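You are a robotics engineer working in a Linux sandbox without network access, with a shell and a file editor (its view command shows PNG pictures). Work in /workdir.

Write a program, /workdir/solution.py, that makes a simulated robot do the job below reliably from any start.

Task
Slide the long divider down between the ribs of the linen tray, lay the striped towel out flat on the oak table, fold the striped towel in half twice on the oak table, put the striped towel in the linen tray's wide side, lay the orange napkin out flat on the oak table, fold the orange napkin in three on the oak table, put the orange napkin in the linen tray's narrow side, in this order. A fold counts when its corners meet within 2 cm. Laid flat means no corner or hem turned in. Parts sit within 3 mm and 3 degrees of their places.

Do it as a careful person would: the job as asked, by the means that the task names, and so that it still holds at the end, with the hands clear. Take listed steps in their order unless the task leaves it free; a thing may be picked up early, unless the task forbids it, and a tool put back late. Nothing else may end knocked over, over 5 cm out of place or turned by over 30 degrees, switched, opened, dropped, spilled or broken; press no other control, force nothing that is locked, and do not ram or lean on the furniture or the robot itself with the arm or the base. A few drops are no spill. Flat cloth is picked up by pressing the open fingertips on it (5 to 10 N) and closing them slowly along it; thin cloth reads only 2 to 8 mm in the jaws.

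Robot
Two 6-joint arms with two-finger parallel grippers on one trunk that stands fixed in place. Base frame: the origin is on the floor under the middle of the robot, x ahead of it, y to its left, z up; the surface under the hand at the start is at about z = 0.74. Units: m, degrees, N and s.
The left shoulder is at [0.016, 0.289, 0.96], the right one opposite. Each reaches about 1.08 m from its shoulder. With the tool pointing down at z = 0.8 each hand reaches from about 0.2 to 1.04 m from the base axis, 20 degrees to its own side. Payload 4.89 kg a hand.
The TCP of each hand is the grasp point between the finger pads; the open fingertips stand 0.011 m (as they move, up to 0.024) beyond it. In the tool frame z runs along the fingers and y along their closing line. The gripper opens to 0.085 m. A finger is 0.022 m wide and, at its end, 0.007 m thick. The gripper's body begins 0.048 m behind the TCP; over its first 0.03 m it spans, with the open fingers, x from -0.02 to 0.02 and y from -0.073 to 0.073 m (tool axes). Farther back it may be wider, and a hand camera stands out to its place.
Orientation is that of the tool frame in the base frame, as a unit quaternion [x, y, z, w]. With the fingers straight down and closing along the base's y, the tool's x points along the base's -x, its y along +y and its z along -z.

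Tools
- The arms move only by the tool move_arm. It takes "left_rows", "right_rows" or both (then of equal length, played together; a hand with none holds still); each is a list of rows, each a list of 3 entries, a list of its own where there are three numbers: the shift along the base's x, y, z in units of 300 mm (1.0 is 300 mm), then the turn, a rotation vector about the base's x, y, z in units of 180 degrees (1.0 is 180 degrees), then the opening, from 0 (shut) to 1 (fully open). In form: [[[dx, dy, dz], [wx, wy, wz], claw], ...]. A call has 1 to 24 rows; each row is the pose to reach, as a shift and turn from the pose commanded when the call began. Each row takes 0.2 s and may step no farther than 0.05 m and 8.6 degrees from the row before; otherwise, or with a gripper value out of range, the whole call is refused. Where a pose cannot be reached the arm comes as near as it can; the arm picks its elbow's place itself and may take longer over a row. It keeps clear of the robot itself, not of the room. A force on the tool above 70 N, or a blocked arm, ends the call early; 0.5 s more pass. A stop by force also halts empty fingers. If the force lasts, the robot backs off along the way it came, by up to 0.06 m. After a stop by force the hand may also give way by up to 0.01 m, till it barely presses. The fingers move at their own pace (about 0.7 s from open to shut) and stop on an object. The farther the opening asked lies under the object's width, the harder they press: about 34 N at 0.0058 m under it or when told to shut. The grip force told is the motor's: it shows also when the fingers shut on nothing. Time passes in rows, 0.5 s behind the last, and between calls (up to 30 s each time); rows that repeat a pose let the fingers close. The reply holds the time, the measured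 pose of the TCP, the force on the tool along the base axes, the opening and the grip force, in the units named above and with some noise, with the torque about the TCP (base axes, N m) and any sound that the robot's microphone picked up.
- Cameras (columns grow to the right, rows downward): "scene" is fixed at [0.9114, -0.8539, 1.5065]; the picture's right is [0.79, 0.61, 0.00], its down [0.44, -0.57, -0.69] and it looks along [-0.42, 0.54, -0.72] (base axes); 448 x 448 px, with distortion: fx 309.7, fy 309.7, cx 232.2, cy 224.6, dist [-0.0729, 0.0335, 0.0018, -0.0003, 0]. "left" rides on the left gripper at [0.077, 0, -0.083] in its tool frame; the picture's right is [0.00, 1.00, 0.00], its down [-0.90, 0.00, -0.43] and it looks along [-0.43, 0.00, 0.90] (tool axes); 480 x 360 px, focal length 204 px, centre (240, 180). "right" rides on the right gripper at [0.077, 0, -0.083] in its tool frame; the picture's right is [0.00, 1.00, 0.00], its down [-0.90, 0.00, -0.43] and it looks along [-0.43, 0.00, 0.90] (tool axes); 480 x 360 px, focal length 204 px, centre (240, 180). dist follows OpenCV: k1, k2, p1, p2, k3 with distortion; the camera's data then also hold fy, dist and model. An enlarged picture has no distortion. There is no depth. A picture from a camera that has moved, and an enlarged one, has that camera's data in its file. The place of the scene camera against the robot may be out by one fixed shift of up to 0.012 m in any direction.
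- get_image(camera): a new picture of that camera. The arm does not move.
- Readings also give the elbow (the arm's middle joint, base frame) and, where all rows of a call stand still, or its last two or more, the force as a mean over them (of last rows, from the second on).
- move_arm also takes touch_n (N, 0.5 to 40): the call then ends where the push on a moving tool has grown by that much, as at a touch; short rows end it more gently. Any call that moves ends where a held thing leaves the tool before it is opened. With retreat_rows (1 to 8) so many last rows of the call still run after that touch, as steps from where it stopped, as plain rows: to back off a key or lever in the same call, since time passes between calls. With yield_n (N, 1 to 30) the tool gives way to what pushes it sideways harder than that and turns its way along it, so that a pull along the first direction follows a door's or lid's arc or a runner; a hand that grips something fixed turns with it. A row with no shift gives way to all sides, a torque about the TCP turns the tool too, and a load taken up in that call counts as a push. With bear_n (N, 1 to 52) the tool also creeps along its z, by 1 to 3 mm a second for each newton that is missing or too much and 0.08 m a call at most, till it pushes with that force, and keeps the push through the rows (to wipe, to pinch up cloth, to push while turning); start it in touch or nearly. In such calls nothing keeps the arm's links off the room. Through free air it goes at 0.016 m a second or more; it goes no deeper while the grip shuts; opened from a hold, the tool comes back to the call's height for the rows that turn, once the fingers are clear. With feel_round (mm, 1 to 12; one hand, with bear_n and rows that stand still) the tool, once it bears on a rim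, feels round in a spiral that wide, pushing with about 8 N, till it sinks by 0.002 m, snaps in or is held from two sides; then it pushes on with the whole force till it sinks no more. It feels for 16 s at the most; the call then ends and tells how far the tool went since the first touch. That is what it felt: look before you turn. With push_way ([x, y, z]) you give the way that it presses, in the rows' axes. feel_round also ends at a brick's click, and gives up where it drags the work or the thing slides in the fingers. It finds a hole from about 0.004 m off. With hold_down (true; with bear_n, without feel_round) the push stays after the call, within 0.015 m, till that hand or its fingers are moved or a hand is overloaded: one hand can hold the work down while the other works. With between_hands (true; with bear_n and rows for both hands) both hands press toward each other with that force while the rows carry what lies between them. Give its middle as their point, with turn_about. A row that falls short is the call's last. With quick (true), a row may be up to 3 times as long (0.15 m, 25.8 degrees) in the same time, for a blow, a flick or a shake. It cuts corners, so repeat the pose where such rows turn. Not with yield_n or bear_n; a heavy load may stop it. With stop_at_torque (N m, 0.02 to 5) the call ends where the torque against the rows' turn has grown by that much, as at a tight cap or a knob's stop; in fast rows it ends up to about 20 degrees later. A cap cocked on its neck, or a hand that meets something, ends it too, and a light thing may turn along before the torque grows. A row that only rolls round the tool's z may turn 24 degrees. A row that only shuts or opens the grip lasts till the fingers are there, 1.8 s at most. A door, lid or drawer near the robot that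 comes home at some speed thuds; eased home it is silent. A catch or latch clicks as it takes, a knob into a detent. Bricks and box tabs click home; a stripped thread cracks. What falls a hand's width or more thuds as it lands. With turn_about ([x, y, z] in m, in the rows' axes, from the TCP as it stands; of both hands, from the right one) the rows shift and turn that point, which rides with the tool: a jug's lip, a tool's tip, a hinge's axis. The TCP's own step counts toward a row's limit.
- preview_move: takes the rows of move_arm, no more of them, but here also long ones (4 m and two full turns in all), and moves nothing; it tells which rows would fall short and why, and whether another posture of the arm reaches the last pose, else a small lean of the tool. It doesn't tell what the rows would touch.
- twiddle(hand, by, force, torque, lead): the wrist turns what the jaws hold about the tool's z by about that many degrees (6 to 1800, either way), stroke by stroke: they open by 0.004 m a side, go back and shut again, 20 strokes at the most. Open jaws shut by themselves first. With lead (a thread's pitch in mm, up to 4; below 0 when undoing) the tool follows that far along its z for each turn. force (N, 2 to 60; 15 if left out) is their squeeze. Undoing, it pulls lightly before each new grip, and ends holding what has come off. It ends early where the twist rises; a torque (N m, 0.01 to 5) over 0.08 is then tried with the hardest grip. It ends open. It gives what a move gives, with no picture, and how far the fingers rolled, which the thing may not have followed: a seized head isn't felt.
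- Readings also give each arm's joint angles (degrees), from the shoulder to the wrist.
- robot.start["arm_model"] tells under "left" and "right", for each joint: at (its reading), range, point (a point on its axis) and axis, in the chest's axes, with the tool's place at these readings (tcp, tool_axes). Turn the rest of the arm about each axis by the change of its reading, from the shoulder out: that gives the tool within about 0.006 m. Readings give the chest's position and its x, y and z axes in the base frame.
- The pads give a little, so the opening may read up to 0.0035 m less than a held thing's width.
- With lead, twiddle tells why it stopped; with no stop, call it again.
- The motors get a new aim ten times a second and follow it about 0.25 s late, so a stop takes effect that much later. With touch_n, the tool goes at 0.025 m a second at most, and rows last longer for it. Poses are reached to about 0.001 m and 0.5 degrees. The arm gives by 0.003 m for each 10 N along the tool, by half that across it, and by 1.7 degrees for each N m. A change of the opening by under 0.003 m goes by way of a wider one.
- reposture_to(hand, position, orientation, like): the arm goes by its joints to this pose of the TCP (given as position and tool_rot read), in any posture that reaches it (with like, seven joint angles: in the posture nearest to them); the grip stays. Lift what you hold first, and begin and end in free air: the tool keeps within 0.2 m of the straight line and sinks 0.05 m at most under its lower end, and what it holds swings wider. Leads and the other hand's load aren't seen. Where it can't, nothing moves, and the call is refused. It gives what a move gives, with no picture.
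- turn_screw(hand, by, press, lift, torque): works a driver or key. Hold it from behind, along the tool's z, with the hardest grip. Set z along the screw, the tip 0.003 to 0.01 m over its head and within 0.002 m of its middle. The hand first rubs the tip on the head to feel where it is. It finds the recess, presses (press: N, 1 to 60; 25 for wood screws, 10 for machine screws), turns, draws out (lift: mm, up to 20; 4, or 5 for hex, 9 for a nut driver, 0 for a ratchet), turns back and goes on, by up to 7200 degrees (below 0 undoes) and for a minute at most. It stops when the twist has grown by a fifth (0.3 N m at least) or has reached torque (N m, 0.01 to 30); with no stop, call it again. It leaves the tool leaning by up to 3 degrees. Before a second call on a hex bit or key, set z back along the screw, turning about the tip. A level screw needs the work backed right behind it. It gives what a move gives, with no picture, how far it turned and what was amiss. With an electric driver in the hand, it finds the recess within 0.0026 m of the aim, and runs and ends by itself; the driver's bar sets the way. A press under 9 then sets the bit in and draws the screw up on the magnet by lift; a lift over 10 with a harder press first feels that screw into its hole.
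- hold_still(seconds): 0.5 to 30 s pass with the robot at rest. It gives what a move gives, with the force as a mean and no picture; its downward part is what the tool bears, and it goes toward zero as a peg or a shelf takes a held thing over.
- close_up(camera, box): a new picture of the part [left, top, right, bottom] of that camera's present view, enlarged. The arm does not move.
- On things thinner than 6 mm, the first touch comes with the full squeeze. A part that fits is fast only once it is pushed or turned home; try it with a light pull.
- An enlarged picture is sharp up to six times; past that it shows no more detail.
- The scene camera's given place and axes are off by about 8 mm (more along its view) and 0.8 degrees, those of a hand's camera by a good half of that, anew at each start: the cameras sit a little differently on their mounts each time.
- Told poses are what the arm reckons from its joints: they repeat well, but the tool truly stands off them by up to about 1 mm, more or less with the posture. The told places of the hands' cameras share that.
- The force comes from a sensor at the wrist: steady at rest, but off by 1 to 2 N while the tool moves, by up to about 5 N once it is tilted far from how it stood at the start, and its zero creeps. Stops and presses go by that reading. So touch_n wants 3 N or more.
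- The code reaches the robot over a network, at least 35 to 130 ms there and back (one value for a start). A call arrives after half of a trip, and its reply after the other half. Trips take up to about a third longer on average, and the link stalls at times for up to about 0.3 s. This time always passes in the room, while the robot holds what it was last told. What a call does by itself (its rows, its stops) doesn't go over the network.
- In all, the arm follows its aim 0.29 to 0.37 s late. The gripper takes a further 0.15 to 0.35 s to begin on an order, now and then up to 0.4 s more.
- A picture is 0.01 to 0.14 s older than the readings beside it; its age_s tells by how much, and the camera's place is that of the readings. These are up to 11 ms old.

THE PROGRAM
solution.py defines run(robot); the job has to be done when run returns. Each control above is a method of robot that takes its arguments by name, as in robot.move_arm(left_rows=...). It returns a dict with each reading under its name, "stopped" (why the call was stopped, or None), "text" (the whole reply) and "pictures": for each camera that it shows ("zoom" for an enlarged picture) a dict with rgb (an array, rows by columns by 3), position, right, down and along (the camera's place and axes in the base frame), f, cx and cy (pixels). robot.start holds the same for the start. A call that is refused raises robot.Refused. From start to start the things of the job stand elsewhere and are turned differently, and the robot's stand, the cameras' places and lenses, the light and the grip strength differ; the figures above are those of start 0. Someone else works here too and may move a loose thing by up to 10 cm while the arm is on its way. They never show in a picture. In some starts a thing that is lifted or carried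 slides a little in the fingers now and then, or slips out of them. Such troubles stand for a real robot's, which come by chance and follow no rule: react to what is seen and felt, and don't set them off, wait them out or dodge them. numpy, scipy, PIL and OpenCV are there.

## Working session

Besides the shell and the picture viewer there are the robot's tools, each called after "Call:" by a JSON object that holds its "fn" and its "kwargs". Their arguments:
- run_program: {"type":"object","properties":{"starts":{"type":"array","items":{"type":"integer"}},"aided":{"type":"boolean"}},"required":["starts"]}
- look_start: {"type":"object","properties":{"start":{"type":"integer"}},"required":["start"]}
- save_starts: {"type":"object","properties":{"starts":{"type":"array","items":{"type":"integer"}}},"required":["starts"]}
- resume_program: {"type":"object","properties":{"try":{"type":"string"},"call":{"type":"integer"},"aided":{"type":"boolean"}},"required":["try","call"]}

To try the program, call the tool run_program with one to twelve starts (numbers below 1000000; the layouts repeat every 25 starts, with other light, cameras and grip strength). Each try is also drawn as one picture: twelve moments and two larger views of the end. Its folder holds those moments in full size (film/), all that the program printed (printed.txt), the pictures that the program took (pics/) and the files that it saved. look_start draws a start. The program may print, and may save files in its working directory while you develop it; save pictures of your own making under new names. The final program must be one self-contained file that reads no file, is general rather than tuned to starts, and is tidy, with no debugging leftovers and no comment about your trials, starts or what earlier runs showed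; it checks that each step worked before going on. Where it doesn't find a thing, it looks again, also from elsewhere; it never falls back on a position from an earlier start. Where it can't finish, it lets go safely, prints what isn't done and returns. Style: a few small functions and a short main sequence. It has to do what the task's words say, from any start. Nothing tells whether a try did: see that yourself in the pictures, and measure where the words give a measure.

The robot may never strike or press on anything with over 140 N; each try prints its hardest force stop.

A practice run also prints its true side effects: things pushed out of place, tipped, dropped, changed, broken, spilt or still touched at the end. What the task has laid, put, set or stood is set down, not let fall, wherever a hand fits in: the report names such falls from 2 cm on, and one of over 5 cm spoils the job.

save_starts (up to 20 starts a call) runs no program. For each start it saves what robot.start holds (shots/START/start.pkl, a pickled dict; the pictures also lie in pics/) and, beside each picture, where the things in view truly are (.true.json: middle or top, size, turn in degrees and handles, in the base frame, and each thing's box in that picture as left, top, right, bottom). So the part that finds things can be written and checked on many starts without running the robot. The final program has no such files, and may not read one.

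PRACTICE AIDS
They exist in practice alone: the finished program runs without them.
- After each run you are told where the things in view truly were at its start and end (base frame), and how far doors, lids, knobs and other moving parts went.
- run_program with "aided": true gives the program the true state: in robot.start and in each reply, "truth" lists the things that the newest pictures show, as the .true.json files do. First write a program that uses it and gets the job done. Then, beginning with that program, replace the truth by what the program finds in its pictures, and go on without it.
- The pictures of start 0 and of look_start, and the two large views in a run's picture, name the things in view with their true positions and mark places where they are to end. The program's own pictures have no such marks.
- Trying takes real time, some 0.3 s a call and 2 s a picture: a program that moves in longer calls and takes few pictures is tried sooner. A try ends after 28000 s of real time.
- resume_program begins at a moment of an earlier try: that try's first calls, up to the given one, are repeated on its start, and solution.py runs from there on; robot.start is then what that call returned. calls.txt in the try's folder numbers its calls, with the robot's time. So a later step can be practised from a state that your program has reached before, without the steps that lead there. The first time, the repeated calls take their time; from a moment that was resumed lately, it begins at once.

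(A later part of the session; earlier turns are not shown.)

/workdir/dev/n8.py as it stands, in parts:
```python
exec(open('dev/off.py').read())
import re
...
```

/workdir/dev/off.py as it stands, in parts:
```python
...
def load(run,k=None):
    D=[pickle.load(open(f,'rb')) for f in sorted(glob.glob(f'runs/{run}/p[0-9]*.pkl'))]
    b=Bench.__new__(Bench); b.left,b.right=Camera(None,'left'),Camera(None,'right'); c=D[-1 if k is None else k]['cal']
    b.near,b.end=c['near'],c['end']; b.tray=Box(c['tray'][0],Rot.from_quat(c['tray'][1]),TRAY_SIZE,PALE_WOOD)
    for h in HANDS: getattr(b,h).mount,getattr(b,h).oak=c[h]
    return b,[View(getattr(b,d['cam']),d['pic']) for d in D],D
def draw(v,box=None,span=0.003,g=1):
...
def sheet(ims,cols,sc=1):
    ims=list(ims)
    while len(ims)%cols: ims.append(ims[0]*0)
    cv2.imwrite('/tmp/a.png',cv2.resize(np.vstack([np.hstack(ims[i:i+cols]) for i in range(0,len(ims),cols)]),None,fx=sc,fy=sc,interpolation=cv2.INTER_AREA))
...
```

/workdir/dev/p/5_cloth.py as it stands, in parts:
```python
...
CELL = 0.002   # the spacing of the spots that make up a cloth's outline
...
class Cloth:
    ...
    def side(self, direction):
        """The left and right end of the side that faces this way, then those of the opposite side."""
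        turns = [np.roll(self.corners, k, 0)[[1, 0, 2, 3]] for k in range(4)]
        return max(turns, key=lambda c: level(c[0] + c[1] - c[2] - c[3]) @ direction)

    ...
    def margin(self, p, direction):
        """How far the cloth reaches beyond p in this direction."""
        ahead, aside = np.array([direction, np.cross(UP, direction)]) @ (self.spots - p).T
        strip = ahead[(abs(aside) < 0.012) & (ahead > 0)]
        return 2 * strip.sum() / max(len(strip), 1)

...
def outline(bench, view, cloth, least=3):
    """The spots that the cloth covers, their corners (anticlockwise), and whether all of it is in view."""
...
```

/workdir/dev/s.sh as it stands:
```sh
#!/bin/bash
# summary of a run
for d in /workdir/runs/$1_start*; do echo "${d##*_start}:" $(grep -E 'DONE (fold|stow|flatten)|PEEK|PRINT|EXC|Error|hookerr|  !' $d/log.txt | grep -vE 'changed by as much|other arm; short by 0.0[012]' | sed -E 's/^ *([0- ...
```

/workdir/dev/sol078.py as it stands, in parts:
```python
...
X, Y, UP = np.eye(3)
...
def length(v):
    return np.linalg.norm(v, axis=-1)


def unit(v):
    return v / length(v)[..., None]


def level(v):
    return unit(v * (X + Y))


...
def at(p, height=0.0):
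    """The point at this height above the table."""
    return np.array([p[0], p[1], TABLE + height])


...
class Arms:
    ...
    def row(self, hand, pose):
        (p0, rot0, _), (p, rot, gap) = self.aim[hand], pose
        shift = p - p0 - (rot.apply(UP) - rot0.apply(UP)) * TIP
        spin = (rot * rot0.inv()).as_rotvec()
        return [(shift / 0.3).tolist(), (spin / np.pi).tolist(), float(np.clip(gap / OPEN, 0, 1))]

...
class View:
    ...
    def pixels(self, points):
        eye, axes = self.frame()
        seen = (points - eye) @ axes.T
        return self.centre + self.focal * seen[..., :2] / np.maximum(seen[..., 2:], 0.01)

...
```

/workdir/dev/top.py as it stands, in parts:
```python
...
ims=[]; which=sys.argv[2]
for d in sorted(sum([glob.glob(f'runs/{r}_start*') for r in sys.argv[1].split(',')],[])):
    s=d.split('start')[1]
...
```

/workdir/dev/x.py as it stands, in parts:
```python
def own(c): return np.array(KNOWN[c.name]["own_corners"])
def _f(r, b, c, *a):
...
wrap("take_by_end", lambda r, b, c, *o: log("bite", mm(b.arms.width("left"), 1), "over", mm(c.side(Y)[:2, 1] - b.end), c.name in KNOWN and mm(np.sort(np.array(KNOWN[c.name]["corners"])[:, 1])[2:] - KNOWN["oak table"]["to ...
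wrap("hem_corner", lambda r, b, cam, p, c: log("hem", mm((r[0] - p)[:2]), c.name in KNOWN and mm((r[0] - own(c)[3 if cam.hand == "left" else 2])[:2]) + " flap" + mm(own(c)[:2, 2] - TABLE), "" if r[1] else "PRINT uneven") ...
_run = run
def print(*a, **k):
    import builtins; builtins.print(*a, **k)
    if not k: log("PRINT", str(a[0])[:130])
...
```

Call:
{"fn": "run_program", "kwargs": {"starts": [77,71,74,78,73,75,80,72,76,61], "aided": true}}

```text
start 77: the program ran to its end; ended at 483 s after 298 calls; force stops 0; side effects: none; picture: runs/079_start77/film.png
truly, at the start (base frame, m): linen tray middle [0.662, 0.382, 0.762], turned -88.0 degrees; long divider middle [0.684, 0.641, 0.777], turned 2.0 degrees; striped towel middle [0.83, -0.22, 0.745], its own corners [[0.747, -0.079, 0.741], [0.749, -0.364, 0.741], [0.952, -0.356, 0.741], [0.918, -0.072, 0.741]], 48% lying open; oak table top [0.63, 0.22, 0.74], turned -90.0 degrees; linen tray's wide side top [0.66, 0.453, 0.745], turned -88.0 degrees; orange napkin middle [0.849, 0.046, 0.744], its own corners [[0.712, 0.045, 0.741], [0.965, -0.018, 0.741], [0.994, 0.108, 0.741], [0.734, 0.134, 0.741]], 52% lying open; linen tray's narrow side top [0.665, 0.281, 0.745], turned -88.0 degrees; divider stand middle [0.684, 0.641, 0.755], turned 2.0 degrees
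truly, at the end (base frame, m): linen tray middle [0.662, 0.382, 0.762], turned -88.0 degrees; long divider middle [0.684, 0.641, 0.777], turned 2.0 degrees; striped towel middle [0.827, -0.221, 0.745], its own corners [[0.718, -0.088, 0.741], [0.75, -0.365, 0.741], [0.952, -0.356, 0.741], [0.918, -0.072, 0.741]], 49% lying open; oak table top [0.63, 0.22, 0.74], turned -90.0 degrees; linen tray's wide side top [0.66, 0.453, 0.745], turned -88.0 degrees; orange napkin middle [0.672, 0.282, 0.749], its own corners [[0.524, 0.236, 0.754], [0.797, 0.226, 0.746], [0.818, 0.335, 0.746], [0.54, 0.327, 0.746]], 43% lying open; linen tray's narrow side top [0.665, 0.281, 0.745], turned -88.0 degrees; teal t-shirt middle [0.439, -0.559, 0.773], its own corners (two of the hem, then the upper outer ends) [[0.484, -0.553, 0.743], [0.443, -0.547, 0.741], [0.392, -0.487, 0.741], [0.458, -0.661, 0.741]], the middle of its top edge [0.385, -0.573, 0.747], 21% lying open; folded yellow t-shirt middle [0.715, -0.555, 0.771], turned -89.0 degrees; folded yellow t-shirt middle [0.725, -0.551, 0.75], turned -91.0 degrees
The job is done.

start 71: the program ran to its end; ended at 708 s after 402 calls; force stops 0; side effects: none; picture: runs/079_start71/film.png
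truly, at the start (base frame, m): linen tray middle [0.677, 0.227, 0.762], turned -90.0 degrees; long divider middle [0.671, 0.492, 0.777], turned -3.0 degrees; striped towel middle [0.74, -0.377, 0.745], its own corners [[0.661, -0.235, 0.741], [0.657, -0.519, 0.741], [0.859, -0.515, 0.741], [0.832, -0.231, 0.741]], 48% lying open; oak table top [0.63, 0.07, 0.74], turned -90.0 degrees; linen tray's wide side top [0.677, 0.298, 0.745], turned -90.0 degrees; orange napkin middle [0.81, -0.075, 0.748], its own corners [[0.675, -0.105, 0.741], [0.93, -0.132, 0.741], [0.947, -0.003, 0.741], [0.684, -0.007, 0.741]], 45% lying open; linen tray's narrow side top [0.678, 0.126, 0.745], turned -90.0 degrees; divider stand middle [0.671, 0.492, 0.755], turned -3.0 degrees
truly, at the end (base frame, m): linen tray middle [0.677, 0.227, 0.762], turned -90.0 degrees; long divider middle [0.671, 0.492, 0.777], turned -3.0 degrees; striped towel middle [0.736, -0.379, 0.745], its own corners [[0.673, -0.244, 0.741], [0.662, -0.523, 0.741], [0.859, -0.515, 0.741], [0.825, -0.23, 0.741]], 50% lying open; oak table top [0.63, 0.07, 0.74], turned -90.0 degrees; linen tray's wide side top [0.677, 0.298, 0.745], turned -90.0 degrees; orange napkin middle [0.532, -0.143, 0.741], its own corners [[0.389, -0.006, 0.741], [0.385, -0.27, 0.741], [0.663, -0.281, 0.743], [0.66, -0.007, 0.741]], 100% lying open; linen tray's narrow side top [0.678, 0.126, 0.745], turned -90.0 degrees; divider stand middle [0.671, 0.492, 0.755], turned -3.0 degrees
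Stopped: the orange napkin does not lie flat. Not done: folding the napkin in three, putting the napkin in the narrow side.

start 74: the program ran to its end; ended at 396 s after 233 calls; force stops 0; side effects: none; picture: runs/079_start74/film.png
truly, at the start (base frame, m): linen tray middle [0.629, 0.242, 0.762], turned -88.0 degrees; long divider middle [0.648, 0.487, 0.777], turned -2.0 degrees; striped towel middle [0.743, -0.378, 0.746], its own corners [[0.683, -0.227, 0.741], [0.64, -0.508, 0.741], [0.841, -0.532, 0.741], [0.853, -0.246, 0.741]], 48% lying open; oak table top [0.58, 0.07, 0.74], turned -90.0 degrees; linen tray's wide side top [0.626, 0.313, 0.745], turned -88.0 degrees; orange napkin middle [0.79, -0.083, 0.744], its own corners [[0.654, -0.078, 0.741], [0.904, -0.151, 0.741], [0.937, -0.026, 0.741], [0.677, 0.009, 0.741]], 52% lying open; linen tray's narrow side top [0.632, 0.141, 0.745], turned -88.0 degrees; divider stand middle [0.648, 0.487, 0.755], turned -2.0 degrees; folded yellow t-shirt middle [0.665, -0.705, 0.771], turned -89.0 degrees; folded yellow t-shirt middle [0.675, -0.701, 0.75], turned -91.0 degrees
truly, at the end (base frame, m): linen tray middle [0.629, 0.242, 0.762], turned -88.0 degrees; long divider middle [0.648, 0.487, 0.777], turned -2.0 degrees; striped towel middle [0.739, -0.38, 0.745], its own corners [[0.683, -0.242, 0.741], [0.643, -0.513, 0.741], [0.841, -0.532, 0.741], [0.853, -0.246, 0.741]], 49% lying open; oak table top [0.58, 0.07, 0.74], turned -90.0 degrees; linen tray's wide side top [0.626, 0.313, 0.745], turned -88.0 degrees; orange napkin middle [0.532, -0.142, 0.741], its own corners [[0.391, -0.005, 0.741], [0.388, -0.266, 0.743], [0.661, -0.279, 0.741], [0.661, -0.01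, 0.741]], 98% lying open; linen tray's narrow side top [0.632, 0.141, 0.745], turned -88.0 degrees; divider stand middle [0.648, 0.487, 0.755], turned -2.0 degrees
Stopped: the orange napkin does not lie flat. Not done: laying the napkin flat, folding the napkin in three, putting the napkin in the narrow side.

start 78: the program ran to its end; ended at 471 s after 301 calls; force stops 0; side effects: none; picture: runs/079_start78/film.png
truly, at the start (base frame, m): linen tray middle [0.657, 0.279, 0.762], turned -91.0 degrees; long divider middle [0.694, 0.562, 0.777], turned 5.0 degrees; striped towel middle [0.84, -0.324, 0.745], its own corners [[0.772, -0.177, 0.741], [0.748, -0.461, 0.741], [0.951, -0.47, 0.741], [0.941, -0.185, 0.741]], 49% lying open; oak table top [0.63, 0.12, 0.74], turned -90.0 degrees; linen tray's wide side top [0.658, 0.35, 0.745], turned -91.0 degrees; orange napkin middle [0.801, -0.022, 0.744], its own corners [[0.676, -0.074, 0.741], [0.933, -0.03, 0.741], [0.906, 0.095, 0.741], [0.658, 0.006, 0.741]], 52% lying open; linen tray's narrow side top [0.655, 0.178, 0.745], turned -91.0 degrees
truly, at the end (base frame, m): linen tray middle [0.657, 0.279, 0.762], turned -91.0 degrees; long divider middle [0.694, 0.562, 0.777], turned 5.0 degrees; striped towel middle [0.838, -0.325, 0.745], its own corners [[0.744, -0.184, 0.741], [0.748, -0.461, 0.741], [0.951, -0.47, 0.741], [0.941, -0.185, 0.741]], 49% lying open; oak table top [0.63, 0.12, 0.74], turned -90.0 degrees; linen tray's wide side top [0.658, 0.35, 0.745], turned -91.0 degrees; orange napkin middle [0.663, 0.173, 0.749], its own corners [[0.52, 0.138, 0.759], [0.795, 0.129, 0.763], [0.805, 0.21, 0.746], [0.526, 0.221, 0.746]], 35% lying open; linen tray's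 narrow side top [0.655, 0.178, 0.745], turned -91.0 degrees; teal t-shirt middle [0.439, -0.659, 0.773], its own corners (two of the hem, then the upper outer ends) [[0.484, -0.653, 0.743], [0.443, -0.647, 0.741], [0.392, -0.587, 0.741], [0.458, -0.761, 0.741]], the middle of its top edge [0.385, -0.673, 0.747], 21% lying open; folded yellow t-shirt middle [0.715, -0.655, 0.771], turned -89.0 degrees; folded yellow t-shirt middle [0.725, -0.651, 0.75], turned -91.0 degrees
The job is done.

start 73: the program ran to its end; ended at 402 s after 221 calls; force stops 0; side effects: none; picture: runs/079_start73/film.png
truly, at the start (base frame, m): linen tray middle [0.633, 0.339, 0.762], turned -91.0 degrees; long divider middle [0.652, 0.614, 0.777], turned 1.0 degrees; striped towel middle [0.736, -0.271, 0.745], its own corners [[0.659, -0.129, 0.741], [0.651, -0.412, 0.741], [0.853, -0.412, 0.741], [0.83, -0.127, 0.741]], 48% lying open; oak table top [0.58, 0.17, 0.74], turned -90.0 degrees; linen tray's wide side top [0.633, 0.41, 0.745], turned -91.0 degrees; orange napkin middle [0.793, -0.007, 0.744], its own corners [[0.672, -0.077, 0.742], [0.926, -0.009, 0.741], [0.893, 0.116, 0.741], [0.649, 0.017, 0.741]], 53% lying open; linen tray's narrow side top [0.631, 0.238, 0.745], turned -91.0 degrees; divider stand middle [0.652, 0.614, 0.755], turned 1.0 degrees
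truly, at the end (base frame, m): linen tray middle [0.633, 0.339, 0.762], turned -91.0 degrees; long divider middle [0.652, 0.614, 0.777], turned 1.0 degrees; striped towel middle [0.734, -0.272, 0.745], its own corners [[0.679, -0.138, 0.741], [0.656, -0.415, 0.741], [0.853, -0.412, 0.741], [0.83, -0.127, 0.741]], 49% lying open; oak table top [0.58, 0.17, 0.74], turned -90.0 degrees; linen tray's wide side top [0.633, 0.41, 0.745], turned -91.0 degrees; orange napkin middle [0.533, -0.04, 0.741], its own corners [[0.393, 0.098, 0.741], [0.39, -0.167, 0.741], [0.661, -0.176, 0.741], [0.662, 0.09, 0.741]], 98% lying open; linen tray's narrow side top [0.631, 0.238, 0.745], turned -91.0 degrees; divider stand middle [0.652, 0.614, 0.755], turned 1.0 degrees
Stopped: the orange napkin does not lie flat. Not done: laying the napkin flat, folding the napkin in three, putting the napkin in the narrow side.

start 75: the program ran to its end; ended at 1243 s after 726 calls; force stops 0; side effects: none; picture: runs/079_start75/film.png
truly, at the start (base frame, m): linen tray middle [0.591, 0.185, 0.762], turned -92.0 degrees; long divider middle [0.626, 0.418, 0.777], turned 0.0 degrees; striped towel middle [0.74, -0.418, 0.745], its own corners [[0.664, -0.275, 0.741], [0.654, -0.558, 0.741], [0.855, -0.56, 0.741], [0.835, -0.274, 0.741]], 48% lying open; oak table top [0.58, 0.02, 0.74], turned -90.0 degrees; linen tray's wide side top [0.593, 0.256, 0.745], turned -92.0 degrees; orange napkin middle [0.71, -0.145, 0.748], its own corners [[0.571, -0.144, 0.742], [0.812, -0.228, 0.741], [0.861, -0.111, 0.741], [0.604, -0.048, 0.741]], 45% lying open; linen tray's narrow side top [0.589, 0.084, 0.745], turned -92.0 degrees; divider stand middle [0.626, 0.418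, 0.755], turned 0.0 degrees; folded yellow t-shirt middle [0.665, -0.755, 0.771], turned -89.0 degrees; folded yellow t-shirt middle [0.675, -0.751, 0.75], turned -91.0 degrees; teal t-shirt middle [0.389, -0.759, 0.773], its own corners (two of the hem, then the upper outer ends) [[0.434, -0.753, 0.743], [0.393, -0.747, 0.741], [0.342, -0.687, 0.741], [0.408, -0.861, 0.741]], the middle of its top edge [0.335, -0.773, 0.747], 21% lying open
truly, at the end (base frame, m): linen tray middle [0.591, 0.185, 0.762], turned -92.0 degrees; long divider middle [0.626, 0.418, 0.777], turned 0.0 degrees; striped towel middle [0.739, -0.419, 0.745], its own corners [[0.676, -0.282, 0.741], [0.658, -0.559, 0.741], [0.855, -0.56, 0.741], [0.835, -0.274, 0.741]], 48% lying open; oak table top [0.58, 0.02, 0.74], turned -90.0 degrees; linen tray's wide side top [0.593, 0.256, 0.745], turned -92.0 degrees; orange napkin middle [0.602, 0.082, 0.751], its own corners [[0.466, 0.032, 0.746], [0.739, 0.055, 0.761], [0.743, 0.098, 0.746], [0.465, 0.125, 0.746]], 35% lying open; linen tray's narrow side top [0.589, 0.084, 0.745], turned -92.0 degrees; teal t-shirt middle [0.389, -0.759, 0.773], its own corners (two of the hem, then the upper outer ends) [[0.434, -0.753, 0.743], [0.393, -0.747, 0.741], [0.342, -0.687, 0.741], [0.408, -0.861, 0.741]], the middle of its top edge [0.335, -0.773, 0.747], 21% lying open; folded yellow t-shirt middle [0.665, -0.755, 0.771], turned -89.0 degrees; folded yellow t-shirt middle [0.675, -0.751, 0.75], turned -91.0 degrees
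The job is done.

start 80: the program ran to its end; ended at 407 s after 226 calls; force stops 0; side effects: none; picture: runs/079_start80/film.png
truly, at the start (base frame, m): linen tray middle [0.619, 0.294, 0.762], turned -88.0 degrees; long divider middle [0.621, 0.555, 0.777], turned 7.0 degrees; striped towel middle [0.739, -0.323, 0.745], its own corners [[0.673, -0.175, 0.741], [0.64, -0.459, 0.741], [0.848, -0.472, 0.741], [0.842, -0.186, 0.741]], 49% lying open; oak table top [0.58, 0.12, 0.74], turned -90.0 degrees; linen tray's wide side top [0.617, 0.365, 0.745], turned -88.0 degrees; orange napkin middle [0.796, -0.032, 0.744], its own corners [[0.66, -0.022, 0.741], [0.907, -0.104, 0.741], [0.946, 0.018, 0.741], [0.688, 0.065, 0.741]], 52% lying open; linen tray's narrow side top [0.623, 0.193, 0.745], turned -88.0 degrees
truly, at the end (base frame, m): linen tray middle [0.619, 0.294, 0.762], turned -88.0 degrees; long divider middle [0.621, 0.555, 0.777], turned 7.0 degrees; striped towel middle [0.737, -0.325, 0.745], its own corners [[0.689, -0.183, 0.743], [0.643, -0.464, 0.741], [0.848, -0.472, 0.741], [0.842, -0.185, 0.741]], 50% lying open; oak table top [0.58, 0.12, 0.74], turned -90.0 degrees; linen tray's wide side top [0.617, 0.365, 0.745], turned -88.0 degrees; orange napkin middle [0.531, -0.094, 0.741], its own corners [[0.389, 0.042, 0.741], [0.387, -0.22, 0.741], [0.657, -0.231, 0.741], [0.659, 0.039, 0.741]], 98% lying open; linen tray's narrow side top [0.623, 0.193, 0.745], turned -88.0 degrees; divider stand middle [0.621, 0.555, 0.755], turned 7.0 degrees
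Stopped: the orange napkin does not lie flat. Not done: laying the napkin flat, folding the napkin in three, putting the napkin in the narrow side.

start 72: the program ran to its end; ended at 673 s after 389 calls; force stops 0; side effects: none; picture: runs/079_start72/film.png
truly, at the start (base frame, m): linen tray middle [0.605, 0.287, 0.762], turned -89.0 degrees; long divider middle [0.656, 0.569, 0.777], turned -16.0 degrees; striped towel middle [0.717, -0.331, 0.745], its own corners [[0.639, -0.19, 0.741], [0.636, -0.474, 0.741], [0.839, -0.468, 0.741], [0.805, -0.183, 0.741]], 48% lying open; oak table top [0.58, 0.12, 0.74], turned -90.0 degrees; linen tray's wide side top [0.605, 0.358, 0.745], turned -89.0 degrees; orange napkin middle [0.76, -0.059, 0.744], its own corners [[0.623, -0.048, 0.741], [0.87, -0.133, 0.741], [0.91, -0.01, 0.741], [0.652, 0.039, 0.741]], 52% lying open; linen tray's narrow side top [0.607, 0.187, 0.745], turned -89.0 degrees; divider stand middle [0.656, 0.569, 0.755], turned -16.0 degrees
truly, at the end (base frame, m): linen tray middle [0.605, 0.287, 0.762], turned -89.0 degrees; long divider middle [0.656, 0.569, 0.777], turned -16.0 degrees; striped towel middle [0.714, -0.332, 0.745], its own corners [[0.644, -0.191, 0.749], [0.639, -0.476, 0.741], [0.839, -0.468, 0.741], [0.805, -0.184, 0.741]], 50% lying open; oak table top [0.58, 0.12, 0.74], turned -90.0 degrees; linen tray's wide side top [0.605, 0.358, 0.745], turned -89.0 degrees; orange napkin middle [0.53, -0.093, 0.741], its own corners [[0.386, 0.043, 0.741], [0.388, -0.223, 0.741], [0.658, -0.229, 0.741], [0.655, 0.044, 0.741]], 100% lying open; linen tray's narrow side top [0.607, 0.187, 0.745], turned -89.0 degrees; divider stand middle [0.656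, 0.569, 0.755], turned -16.0 degrees
Stopped: the orange napkin does not lie flat. Not done: folding the napkin in three, putting the napkin in the narrow side.

start 76: the program ran to its end; ended at 821 s after 438 calls; force stops 0; side effects: none; picture: runs/079_start76/film.png
truly, at the start (base frame, m): linen tray middle [0.653, 0.242, 0.762], turned -90.0 degrees; long divider middle [0.711, 0.519, 0.777], turned 11.0 degrees; striped towel middle [0.779, -0.384, 0.745], its own corners [[0.71, -0.237, 0.741], [0.686, -0.52, 0.741], [0.887, -0.532, 0.741], [0.881, -0.245, 0.741]], 48% lying open; oak table top [0.63, 0.07, 0.74], turned -90.0 degrees; linen tray's wide side top [0.653, 0.313, 0.745], turned -90.0 degrees; orange napkin middle [0.841, -0.095, 0.744], its own corners [[0.729, -0.174, 0.741], [0.974, -0.082, 0.741], [0.927, 0.037, 0.741], [0.696, -0.088, 0.741]], 53% lying open; linen tray's narrow side top [0.653, 0.141, 0.745], turned -90.0 degrees; divider stand middle [0.711, 0.519, 0.755], turned 11.0 degrees
truly, at the end (base frame, m): linen tray middle [0.653, 0.242, 0.762], turned -90.0 degrees; long divider middle [0.711, 0.519, 0.777], turned 11.0 degrees; striped towel middle [0.775, -0.386, 0.746], its own corners [[0.652, -0.269, 0.744], [0.693, -0.522, 0.741], [0.887, -0.532, 0.741], [0.881, -0.245, 0.741]], 51% lying open; oak table top [0.63, 0.07, 0.74], turned -90.0 degrees; linen tray's wide side top [0.653, 0.313, 0.745], turned -90.0 degrees; orange napkin middle [0.663, 0.141, 0.748], its own corners [[0.523, 0.097, 0.763], [0.793, 0.093, 0.747], [0.803, 0.196, 0.746], [0.525, 0.19, 0.746]], 39% lying open; linen tray's narrow side top [0.653, 0.141, 0.745], turned -90.0 degrees; teal t-shirt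 middle [0.439, -0.709, 0.773], its own corners (two of the hem, then the upper outer ends) [[0.484, -0.703, 0.743], [0.443, -0.696, 0.741], [0.392, -0.636, 0.741], [0.458, -0.811, 0.741]], the middle of its top edge [0.385, -0.723, 0.747], 21% lying open; folded yellow t-shirt middle [0.715, -0.704, 0.771], turned -89.0 degrees; folded yellow t-shirt middle [0.725, -0.7, 0.75], turned -91.0 degrees
The job is done.

start 61: the program ran to its end; ended at 1051 s after 587 calls; force stops 0; side effects: none; picture: runs/079_start61/film.png
truly, at the start (base frame, m): linen tray middle [0.593, 0.337, 0.762], turned -91.0 degrees; long divider middle [0.626, 0.596, 0.777], turned 2.0 degrees; striped towel middle [0.777, -0.282, 0.745], its own corners [[0.708, -0.136, 0.741], [0.687, -0.421, 0.741], [0.89, -0.427, 0.741], [0.875, -0.141, 0.741]], 48% lying open; oak table top [0.58, 0.17, 0.74], turned -90.0 degrees; linen tray's wide side top [0.594, 0.408, 0.745], turned -91.0 degrees; orange napkin middle [0.724, -0.026, 0.744], its own corners [[0.587, -0.043, 0.741], [0.846, -0.077, 0.741], [0.861, 0.052, 0.741], [0.599, 0.048, 0.741]], 52% lying open; linen tray's narrow side top [0.59, 0.236, 0.745], turned -91.0 degrees; divider stand middle [0.626, 0.596, 0.755], turned 2.0 degrees
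truly, at the end (base frame, m): linen tray middle [0.593, 0.337, 0.762], turned -91.0 degrees; long divider middle [0.626, 0.596, 0.777], turned 2.0 degrees; striped towel middle [0.767, -0.287, 0.744], its own corners [[0.698, -0.15, 0.741], [0.698, -0.433, 0.741], [0.89, -0.427, 0.741], [0.875, -0.141, 0.741]], 53% lying open; oak table top [0.58, 0.17, 0.74], turned -90.0 degrees; linen tray's wide side top [0.594, 0.408, 0.745], turned -91.0 degrees; orange napkin middle [0.599, 0.234, 0.749], its own corners [[0.459, 0.188, 0.767], [0.73, 0.185, 0.758], [0.738, 0.282, 0.747], [0.462, 0.283, 0.746]], 39% lying open; linen tray's narrow side top [0.59, 0.236, 0.745], turned -91.0 degrees; teal t-shirt middle [0.389, -0.609, 0.773], its own corners (two of the hem, then the upper outer ends) [[0.434, -0.603, 0.743], [0.393, -0.597, 0.741], [0.342, -0.537, 0.741], [0.408, -0.711, 0.741]], the middle of its top edge [0.335, -0.623, 0.747], 21% lying open; folded yellow t-shirt middle [0.665, -0.605, 0.771], turned -89.0 degrees; folded yellow t-shirt middle [0.675, -0.601, 0.75], turned -91.0 degrees
The job is done.
```

```bash
cd /workdir; bash dev/s.sh 079; python3 dev/n2.py 079; cat > dev/lift.py <<'E'
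import sys,glob,cv2,json,numpy as np
cols=[]; hand=sys.argv[2]
for d in sorted(glob.glob(f'runs/{sys.argv[1]}_start*')):
    s=d.split('start')[1]; ims=[]
    fs=sorted(glob.glob(d+'/pics/*.png')); C=[json.load(open(f[:-4]+'.json')) for f in fs]
    for i in range(4,len(fs)):
        if all(C[j]['position'][2]<0.99 for j in range(i-3,i+1)) and 'right' in fs[i] and C[i-4]['position'][2]>1:
            f=fs[i-(hand=='left')]; a=np.float32(cv2.imread(f)[125:240,175:305]); a=np.uint8(255*np.clip(a/np.percentile(a,99.5),0,1)**.75); a=cv2.resize(a,None,fx=1.4,fy=1.4,interpolation=cv2.INTER_CUBIC)
            cv2.putText(a,s,(135,20),0,.7,(255,255,255),2); ims.append(a)
    cols.append(ims)
n=max(map(len,cols))
cv2.imwrite('/tmp/a.png',np.hstack([np.vstack(c+[a*0]*(n-len(c))) for c in cols]))
E
python3 dev/lift.py 079 right
```

```text
61: 349 fl 0.99|976 F3 H[88,99]lat[1,-1]in[4,0,5,4]|grip H[89,100]lat[3,2]|over D[95,76]|held H[93,97]lat[-4,8]|1051 stow H[95,97]lat[3,8]in[3,4,-1,0] x[-132,145]y[-51,49]top28|1051 The job is done.|
71: 354 fl 1.0| 371 hem [0,0] [3,-3] flap[17,18] uneven| 703 Stopped: the orange napkin does not lie flat. Not done: folding the napkin in three, putting the napkin in the narrow side.|
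72: 357 fl 0.98| 669 Stopped: the orange napkin does not lie flat. Not done: folding the napkin in three, putting the napkin in the narrow side.|
73: 397 Stopped: the orange napkin does not lie flat. Not done: laying the napkin flat, folding the napkin in three, putting the napkin in|
74: 391 Stopped: the orange napkin does not lie flat. Not done: laying the napkin flat, folding the napkin in three, putting the napkin in|
75: 334 fl 1.0| 942 hem [-17,-17] [1,-3] flap[21,40] uneven|1164 F3 H[83,101]lat[3,3]in[2,1,3,4]|grip H[91,101]lat[15,0]|over D[87,60]|held H[91,43]lat[-6,0]|1243 stow H[92,43]lat[-10,0]in[0,19,35,0] x[-126,148]y[-54,60]top41|1243 The job is done.|
76: 229 fl 0.99| 592 hem [-21,-9] [-4,-2] flap[15,34] uneven|732 F3 H[86,109]lat[8,13]in[10,0,0,0]|grip H[85,110]lat[8,14]|over D[88,88]|held H[85,103]lat[1,14]|820 stow H[93,103]lat[4,12]in[1,1,-1,2] x[-129,152]y[-51,54]top23| 820 The job is done.|
77: 129 fl 1.0| 145 hem [-11,-5] [-4,-2] flap[25,23] uneven| 313 hem [-5,4] [-5,-1] flap[22,40] uneven| 390 hem [-17,-5] [-5,-1] flap[23,1] uneven|403 F3 H[83,115]lat[20,20]in[6,0,-2,-3]|grip H[80,118]lat[21,24]|over D[88,96]|held H[83,108]lat[6,26]|482 stow H[91,108]lat[19,24]in[3,-3,-1,0] x[-141,157]y[-60,51]top26| 482 The job is done.|
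78: 120 fl 1.0| 302 hem [-33,-16] [0,-2] flap[19,37] uneven|398 F3 H[83,92]lat[2,2]in[4,4,0,5]|grip H[78,92]lat[9,5]|over D[80,79]|held H[78,81]lat[3,7]|471 stow H[83,81]lat[3,7]in[3,10,-1,1] x[-135,148]y[-53,41]top28| 471 The job is done.|
80: 401 Stopped: the orange napkin does not lie flat. Not done: laying the napkin flat, folding the napkin in three, putting the napkin in|
079_61 L   87   20   20 R   82   19   25 len  271  275 shear   41   52 [1.9,1.9] hem   -1   10    0   11 flap   18   21
079_61 L   87   23   21 R   86   14   18 len  271  269 shear    9   13 [1.9,1.9] hem    0    3    6    2 flap   18   20
079_61 L   88   22   17 R   80   24   27 len  270  265 shear    5   10 [1.9,1.9] hem    0    0    3    0 flap   20   20
079_61 L   87   23   21 R   84   23   27 len  271  267 shear    7   11 [1.9,1.9] hem    0    2    4    1 flap   17   21
079_71 L   85   27   23 R   82   18   22 len  270  281 shear   -1    4 [2.2,2.2] hem   -1    1   -6   -2 flap   17   18
079_75 L   87   22   23 R   79   20   26 len  269  275 shear   10   25 [2.6,2.6] hem   -1    5   -2    5 flap   22   18
079_75 L   90   23   21 R   79   15   20 len  271  276 shear    6   12 [2.6,2.6] hem   -3    3   -4   -1 flap   21   20
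079_75 L   88   24   22 R   76   27   29 len  269  278 shear    9   13 [2.6,2.6] hem   -3  -17  -33  -14 flap   21   39
079_75 L   91   24   22 R   83   23   29 len  271  279 shear   10   20 [2.6,1.9] hem   -5    4   -5    4 flap   21   23
079_76 L   79   18   19 R   78   18   25 len  270  275 shear   -3   10 [2.0,2.4] hem   -2    5   -2    4 flap   13   17
079_76 L   81   23   20 R   78   12   21 len  266  278 shear   16   17 [2.0,2.0] hem   -4    5   -7    0 flap   17   18
079_76 L   82   20   20 R   73   21   28 len  270  277 shear    5   16 [2.0,2.4] hem    0  -10  -28   -8 flap   15   34
079_76 L   79   22   19 R   78   23   30 len  268  275 shear    9   16 [2.0,2.4] hem   -2    1   -4   -1 flap   20   18
079_77 L   80   21   21 R   78   19   24 len  270  280 shear   11   14 [1.9,1.9] hem   -8   -1  -13   -2 flap   25   24
079_77 L   79   20   19 R   77   16   17 len  272  279 shear    0    4 [2.4,1.9] hem  -10   -1  -10    0 flap   18   30
079_77 L   79   22   21 R   72   22   23 len  270  280 shear    6   18 [1.9,2.4] hem   -6    4   -5    5 flap   21   39
079_77 L   80   23   21 R   78   24   27 len  270  281 shear   20   19 [1.9,1.9] hem   -5   -1  -15   -2 flap   23    1
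079_78 L   87   18   21 R   79   20   25 len  271  278 shear   15   18 [2.3,2.3] hem    0    1   -5   -1 flap   17   19
079_78 L   87   20   20 R   80   15   19 len  269  279 shear   10   18 [2.1,2.3] hem   -1   -1   -7    0 flap   20   18
079_78 L   86   21   20 R   73   23   28 len  268  279 shear   15   21 [2.1,2.1] hem   -2  -16  -34  -13 flap   18   37
079_78 L   87   20   18 R   79   25   29 len  272  281 shear   17   17 [2.1,2.3] hem   -2    4   -9    2 flap   20   14
```

View /tmp/a.png

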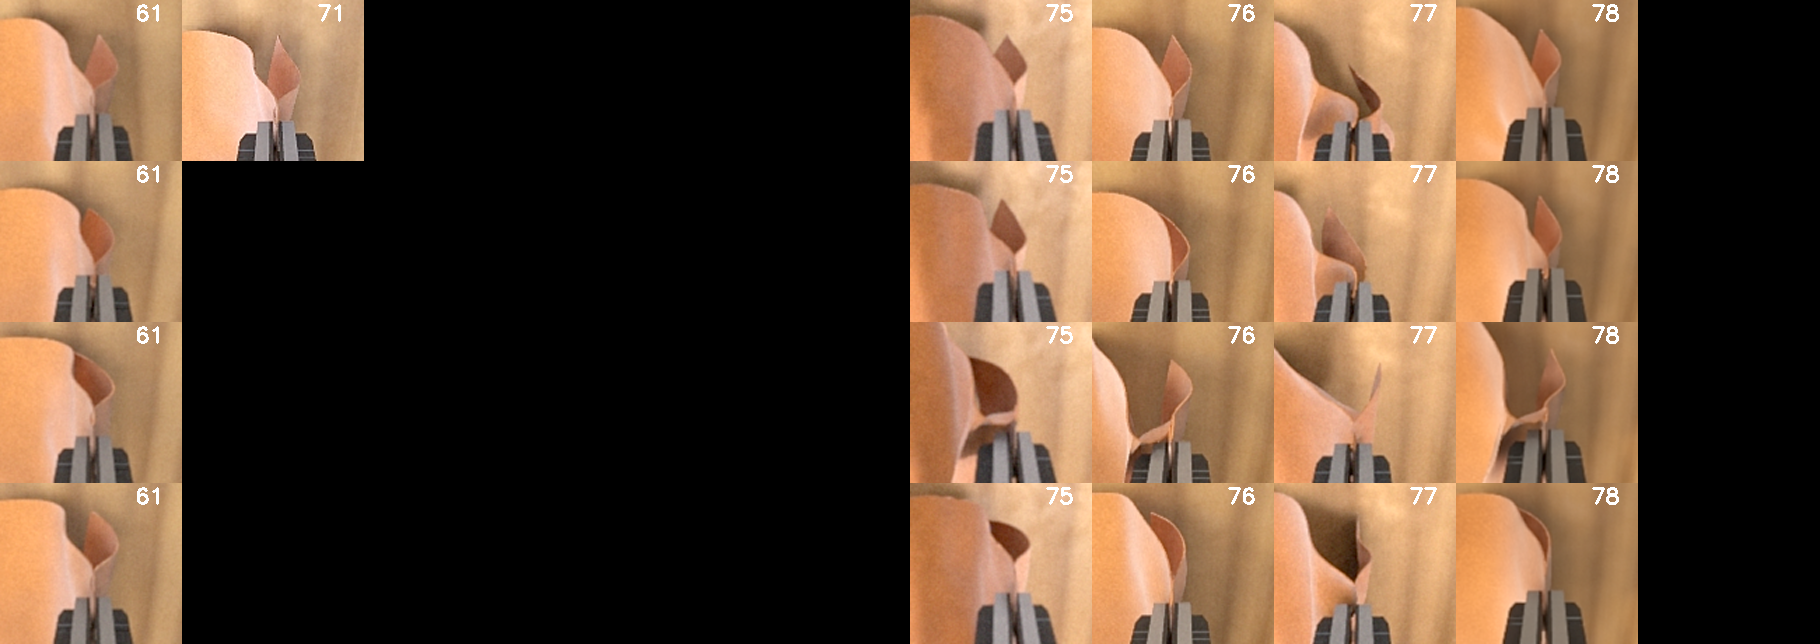

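```bash
cd /workdir; cat > dev/n10.py <<'E'
exec(open('dev/off.py').read())
nap=Cloth("orange napkin", orange, 0.275, 0.268)
def tip(v):
    a=v.axes; return v.place-0.077*unit(-0.9*a[1]-0.43*a[2])+0.107*unit(-0.43*a[1]+0.9*a[2])
def own(d): return np.array([x for x in d['truth'] if x['name'][:2]=='or'][0]['own_corners'])
I=lambda a:' '.join('%5.1f'%(1000*x) for x in np.ravel(a)); R=[]
for r in sys.argv[1:]:
  for d in sorted(glob.glob(f'runs/{r}_start*')):
    b,V,D=load(d[5:])
    for k,x in enumerate(D):
        if 'hem_corner' in x['who'] and x['cam']=='left':
            o=own(D[k-2]); row=[]
            nap.spots,nap.corners,_=outline(b,V[k-3],nap,8); far=nap.spots; r_,l,_,_=nap.side(-X); inward=level(r_-l); ahead=np.cross(UP,inward)
            for j,(n,f,s) in enumerate(((0,3,1),(1,2,-1))):
                v=V[k-2+j]; t=at(tip(v)); u=level(o[f]-o[n]); nap.spots=far; m1=nap.margin(t,-ahead); nap.spots=outline(b,v,nap)[0]; m2=nap.margin(t,-ahead); m3=nap.margin(t,ahead); T=(t-o[n])@u
                row+=[T,m1-T,m2-T,m2/(m2+m3)*length(o[f]-o[n])-T]
            R.append(row); print(d[5:].replace('start','').ljust(6),'L',I(row[:4]),'  R',I(row[4:]))
R=np.array(R); m=np.median(R,0); print(I(m)); print(I(np.median(abs(R-m),0)*1.48))
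E
python3 dev/n10.py 076 077 079
python3 - <<'E'
exec(open('dev/off.py').read())
nap=Cloth("orange napkin", orange, 0.275, 0.268); ims=[]
for s in (71,72,73,74,80):
    b,V,D=load(f'079_start{s}')
    for k in (-1,-3,-5):
        nap.spots,nap.corners,_=outline(b,V[k],nap,8); a,b_,c,d=nap.side(X)
        print(s,np.array([length(a-c),length(b_-d),length(a-b_),length(c-d)])*1000,[int(np.degrees(np.sum(length(nap.spots-q)<12*CELL)/72)) for q in (a,b_,c,d)])
    im=draw(V[k]); im=cv2.resize(im,None,fx=2,fy=2)
    for q in V[k].pixels(nap.corners): cv2.circle(im,tuple((q*2).astype(int)),3,(255,255,0),-1)
    ims.append(im[40:440,280:680])
sheet(ims,5)
E
```

```text
076_50 L  88.3   1.0  -1.3  -0.6   R  86.4   0.7   0.1   1.9
076_52 L  94.3  -0.6  -1.3  -0.9   R  85.0   0.5   0.6   1.6
076_52 L  91.2   0.1  -0.6  -1.0   R  84.6   1.2   1.4   2.5
076_54 L  93.8  -0.8  -1.0  -0.8   R  84.1  -0.7  -1.1   0.3
076_55 L  93.0  -1.8  -1.5  -1.1   R  81.8   1.6   1.1   1.9
076_57 L  90.2   0.7  -1.3  -1.1   R  84.2   1.3  -0.0   1.7
076_57 L  93.1  -0.4  -2.9  -2.7   R  84.7   1.6   0.2   1.1
076_59 L  90.8  -2.5  -3.8  -3.5   R  86.3   0.3  -0.8   0.4
076_61 L  95.6  -0.2  -2.8   1.7   R  86.4  -2.0  -1.8  -0.5
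076_61 L  96.0  -0.1  -2.7  -1.9   R  83.4  10.4  10.5   8.5
076_61 L  95.6  -0.3  -2.1   3.6   R  79.8  12.9  13.8  11.0
076_61 L  94.2  -2.9  -4.7  -4.0   R  88.6  -1.2  -1.6  -0.3
076_62 L  90.6  -2.8  -3.6  -2.6   R  86.7  -1.8  -1.3  -0.3
076_62 L  88.8  -2.8  -4.1  -3.0   R  85.8  -2.7  -2.0  -0.9
076_62 L  94.2  -2.3  -3.4  -2.5   R  87.5  -2.6  -1.4  -0.5
076_63 L  92.2   0.2  -3.2  -2.4   R  86.1  -2.2  -1.7   0.2
076_64 L  93.0  -3.0  -2.2  -1.2   R  85.6  -1.7  -1.7  -0.8
076_64 L  89.4  -1.8  -0.3  -1.2   R  86.1  -1.5  -1.0   0.0
076_64 L  87.2  -3.3  -1.5  -1.7   R  87.8  -3.0  -3.0  -1.7
076_65 L  91.9  -1.5  -3.1  -2.3   R  88.7  -0.9   0.5   1.4
076_65 L  92.9  -2.6  -3.4  -2.7   R  84.8  -0.6   1.0   1.8
076_66 L  87.6  -0.8  -2.5  -1.6   R  86.3  -1.2  -0.6   0.4
077_29 L  91.2  -3.8  -5.4  -4.4   R  83.4  -2.6  -1.5  -0.7
077_33 L  86.4  -1.9  -0.7  -0.2   R  80.1  -1.7  -2.6  44.4
077_54 L  86.7  -1.6  -1.8  -1.4   R  80.9  -2.2  -1.8  -0.2
077_61 L  89.2  -1.4  -3.2  -2.6   R  82.3   0.0  -0.5   1.0
077_63 L  87.5   0.5  -2.5  -1.1   R  78.8   0.1   1.5   1.8
077_64 L  87.4  -3.6  -2.1  -1.8   R  80.5  -1.6  -1.6  -0.9
077_65 L  89.0  -1.6  -2.8  -2.1   R  81.1  -1.2   0.3   0.8
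077_67 L  87.4  -2.2  -2.4  -2.5   R  79.5  -1.0  -0.8  -0.1
077_69 L  87.1  -1.1  -3.3  -2.4   R  79.2  -0.6   0.6   1.3
079_61 L  86.7  -1.1  -3.8  -3.1   R  82.3  -1.2  -0.6  -0.5
079_61 L  87.1  -1.5  -4.4  -3.7   R  86.3  -6.2  -3.4  -6.0
079_61 L  87.6  -1.3  -3.6  -3.3   R  80.0  -3.6  -3.1  -6.6
079_61 L  87.1  -0.4  -3.6  -3.3   R  84.5  -4.2  -3.3  -6.1
079_71 L  85.3  -3.4  -1.0  -0.0   R  82.0  -3.3  -3.5  -1.6
079_75 L  87.0  -1.9  -3.1  -3.3   R  79.3   0.9   0.4   1.0
079_75 L  89.9  -1.7  -3.5  -3.5   R  79.3  -0.6  -0.1   1.2
079_75 L  87.6  -2.2  -3.0  -3.5   R  75.9  -2.1  -1.6   0.1
079_75 L  90.7  -3.8  -4.9  -4.8   R  83.3  -2.3  -1.5   0.4
079_76 L  78.6   0.6   0.6   0.7   R  77.6  -0.4   0.4   0.6
079_76 L  80.9  -0.4  -1.6  -1.2   R  78.4  -0.4   0.1   0.9
079_76 L  81.8   0.5  -0.2   0.3   R  73.2  -1.0  -0.2   0.4
079_76 L  79.5   1.1   0.0   0.0   R  78.0  -1.2  -0.5   0.2
079_77 L  80.1   0.7   0.7   1.1   R  77.8  -1.1  -0.8   0.8
079_77 L  79.0   0.4   0.9   1.3   R  76.6  -0.8  -0.6   0.4
079_77 L  78.9   0.3   1.3   1.4   R  71.8  -2.1  -2.1  -0.4
079_77 L  80.3  -0.6  -0.1   0.1   R  77.5  -1.2  -1.8  -0.1
079_78 L  87.4   0.5  -1.0  -0.4   R  78.5   1.3   1.5   2.0
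079_78 L  87.3  -0.4  -2.1  -1.9   R  80.4   0.6   0.6   0.9
079_78 L  86.3   0.1  -1.9  -1.9   R  73.1   2.1   1.7   1.9
079_78 L  86.9  -0.1  -1.7  -1.7   R  79.3   0.6   0.3   0.8
 87.6  -1.1  -2.3  -1.7  82.2  -1.1  -0.6   0.4
  4.2   1.6   1.6   1.4   4.7   1.6   1.5   1.3
71 [271.7 255.9 272.5 265.7] [90, 81, 75, 76]
71 [271.7 255.7 271.9 265.7] [89, 85, 81, 82]
71 [271.8 260.3 272.3 263.7] [93, 72, 77, 81]
72 [271.7 276.  238.  267.8] [82, 94, 83, 80]
72 [273.7 273.3 237.7 263.8] [86, 97, 87, 90]
72 [275.7 277.8 235.9 263.8] [79, 97, 78, 83]
73 [269.7 249.9 270.4 265.7] [93, 93, 80, 83]
73 [270.  254.2 266.7 263.8] [101, 94, 83, 79]
73 [271.7 253.7 264.1 261.7] [94, 97, 92, 81]
74 [271.8 262.  270.1 263.7] [97, 95, 85, 81]
74 [273.7 257.8 273.9 259.7] [91, 105, 85, 85]
74 [273.8 259.9 266.4 263.7] [95, 95, 84, 89]
80 [277.7 255.9 270.6 259.7] [94, 95, 83, 84]
80 [272.1 260.  264.6 265.8] [95, 93, 82, 85]
80 [273.7 251.8 270.6 263.7] [97, 92, 81, 83]
```

View /tmp/a.png

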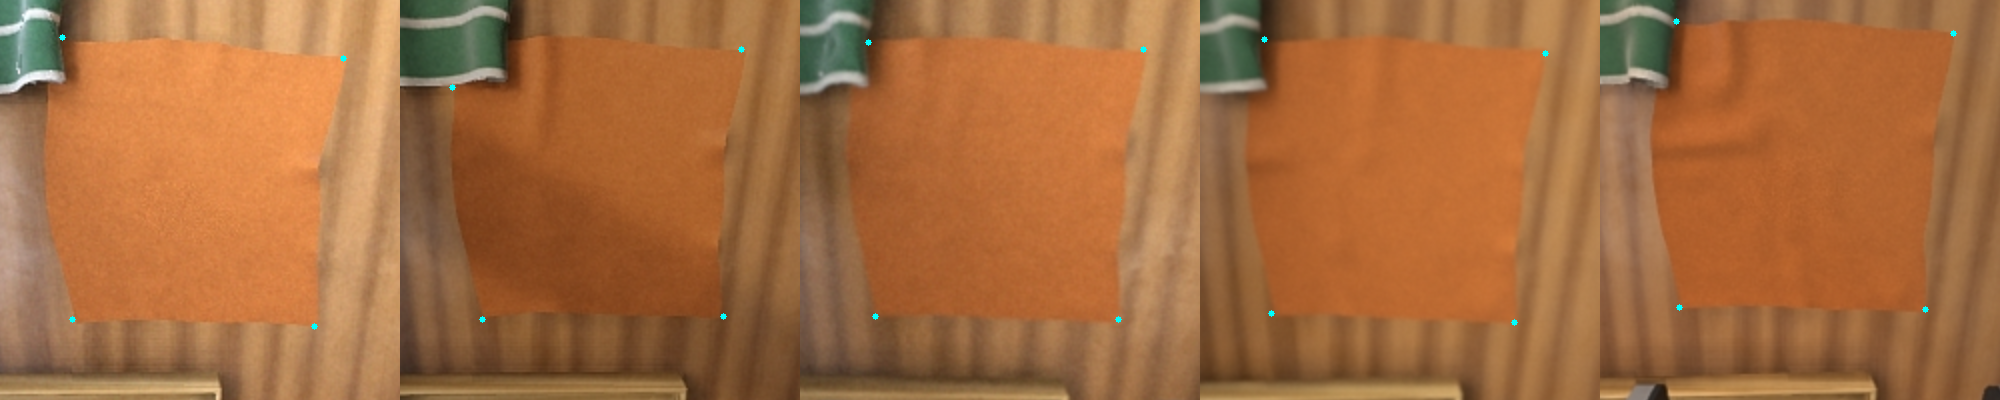

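```bash
cd /workdir; python3 - <<'E'
import pickle,glob,numpy as np
from scipy.spatial.transform import Rotation as Rot
np.set_printoptions(precision=1,suppress=True,linewidth=200)
for f in sorted(glob.glob('shots/*/start.pkl'))[:10]:
    s=pickle.load(open(f,'rb')); out=[]
    for h in ('left','right'):
        R=Rot.from_quat(s[h+'_tool_rot']); p=s['pictures'][h]
        out+=[R.inv().apply(np.array(p['position'])-s[h+'_position'])*1000, R.inv().apply(p['along'])*100]
    print(f,*out)
E
ls shots | tr '\n' ' '; grep -h drift runs/076_start*/log.txt | awk '{print $3,$4}' | shuf -n 40 --random-source=/usr/bin/python3 | sort | tr '\n' ' '
```

```text
shots/0/start.pkl [ 76.8   0.8 -82.9] [-43.1   0.1  90.2] [ 77.5  -0.1 -83.2] [-43.    0.1  90.3]
shots/1/start.pkl [ 77.4   1.4 -83.2] [-42.9   0.1  90.3] [ 77.7  -0.4 -83.4] [-43.    0.2  90.3]
shots/10/start.pkl [ 75.9  -0.9 -83.2] [-43.    0.1  90.3] [ 76.3   0.5 -83.5] [-43.1   0.1  90.2]
shots/11/start.pkl [ 76.3   0.7 -83.2] [-43.    0.1  90.3] [ 77.6   0.6 -83.4] [-43.    0.1  90.3]
shots/12/start.pkl [ 76.6  -1.1 -83.3] [-43.   -0.2  90.3] [ 75.9   0.4 -83.4] [-42.9  -0.2  90.3]
shots/13/start.pkl [ 77.5   1.3 -82.9] [-43.2  -0.   90.2] [ 77.8  -0.7 -83.5] [-43.1   0.1  90.2]
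shots/14/start.pkl [ 75.4  -0.3 -83.4] [-43.   -0.1  90.3] [ 76.7   1.1 -83.5] [-43.   -0.   90.3]
shots/15/start.pkl [ 78.1  -0.4 -83. ] [-43.2  -0.2  90.2] [ 76.2  -0.7 -83.6] [-43.1  -0.1  90.2]
shots/16/start.pkl [ 75.6  -0.5 -83. ] [-43.   -0.   90.3] [ 76.2   0.8 -83.6] [-42.9   0.1  90.3]
shots/17/start.pkl [ 75.2   0.1 -83.5] [-43.1   0.1  90.3] [ 77.4   0.8 -83.5] [-43.1  -0.   90.3]
0 1 10 11 12 13 14 15 16 17 18 19 2 20 21 22 23 24 3 4 5 6 7 8 9 shuf: /usr/bin/python3: No such file or directory
```

Call:
{"fn": "save_starts", "kwargs": {"starts": [70,71,72,73,74,75,76,77,78,79,80,81,61,62,63,64,65,66,67,69]}}

```text
shots/70: start.pkl, pics/000_scene.true.json, pics/000_right.true.json, pics/000_left.true.json
shots/71: start.pkl, pics/000_scene.true.json, pics/000_right.true.json, pics/000_left.true.json
shots/72: start.pkl, pics/000_scene.true.json, pics/000_right.true.json, pics/000_left.true.json
shots/73: start.pkl, pics/000_scene.true.json, pics/000_right.true.json, pics/000_left.true.json
shots/74: start.pkl, pics/000_scene.true.json, pics/000_right.true.json, pics/000_left.true.json
shots/75: start.pkl, pics/000_scene.true.json, pics/000_right.true.json, pics/000_left.true.json
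shots/76: start.pkl, pics/000_scene.true.json, pics/000_right.true.json, pics/000_left.true.json
shots/77: start.pkl, pics/000_scene.true.json, pics/000_right.true.json, pics/000_left.true.json
shots/78: start.pkl, pics/000_scene.true.json, pics/000_right.true.json, pics/000_left.true.json
shots/79: start.pkl, pics/000_scene.true.json, pics/000_right.true.json, pics/000_left.true.json
shots/80: start.pkl, pics/000_scene.true.json, pics/000_right.true.json, pics/000_left.true.json
shots/81: start.pkl, pics/000_scene.true.json, pics/000_right.true.json, pics/000_left.true.json
shots/61: start.pkl, pics/000_scene.true.json, pics/000_right.true.json, pics/000_left.true.json
shots/62: start.pkl, pics/000_scene.true.json, pics/000_right.true.json, pics/000_left.true.json
shots/63: start.pkl, pics/000_scene.true.json, pics/000_right.true.json, pics/000_left.true.json
shots/64: start.pkl, pics/000_scene.true.json, pics/000_right.true.json, pics/000_left.true.json
shots/65: start.pkl, pics/000_scene.true.json, pics/000_right.true.json, pics/000_left.true.json
shots/66: start.pkl, pics/000_scene.true.json, pics/000_right.true.json, pics/000_left.true.json
shots/67: start.pkl, pics/000_scene.true.json, pics/000_right.true.json, pics/000_left.true.json
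shots/69: start.pkl, pics/000_scene.true.json, pics/000_right.true.json, pics/000_left.true.json
```

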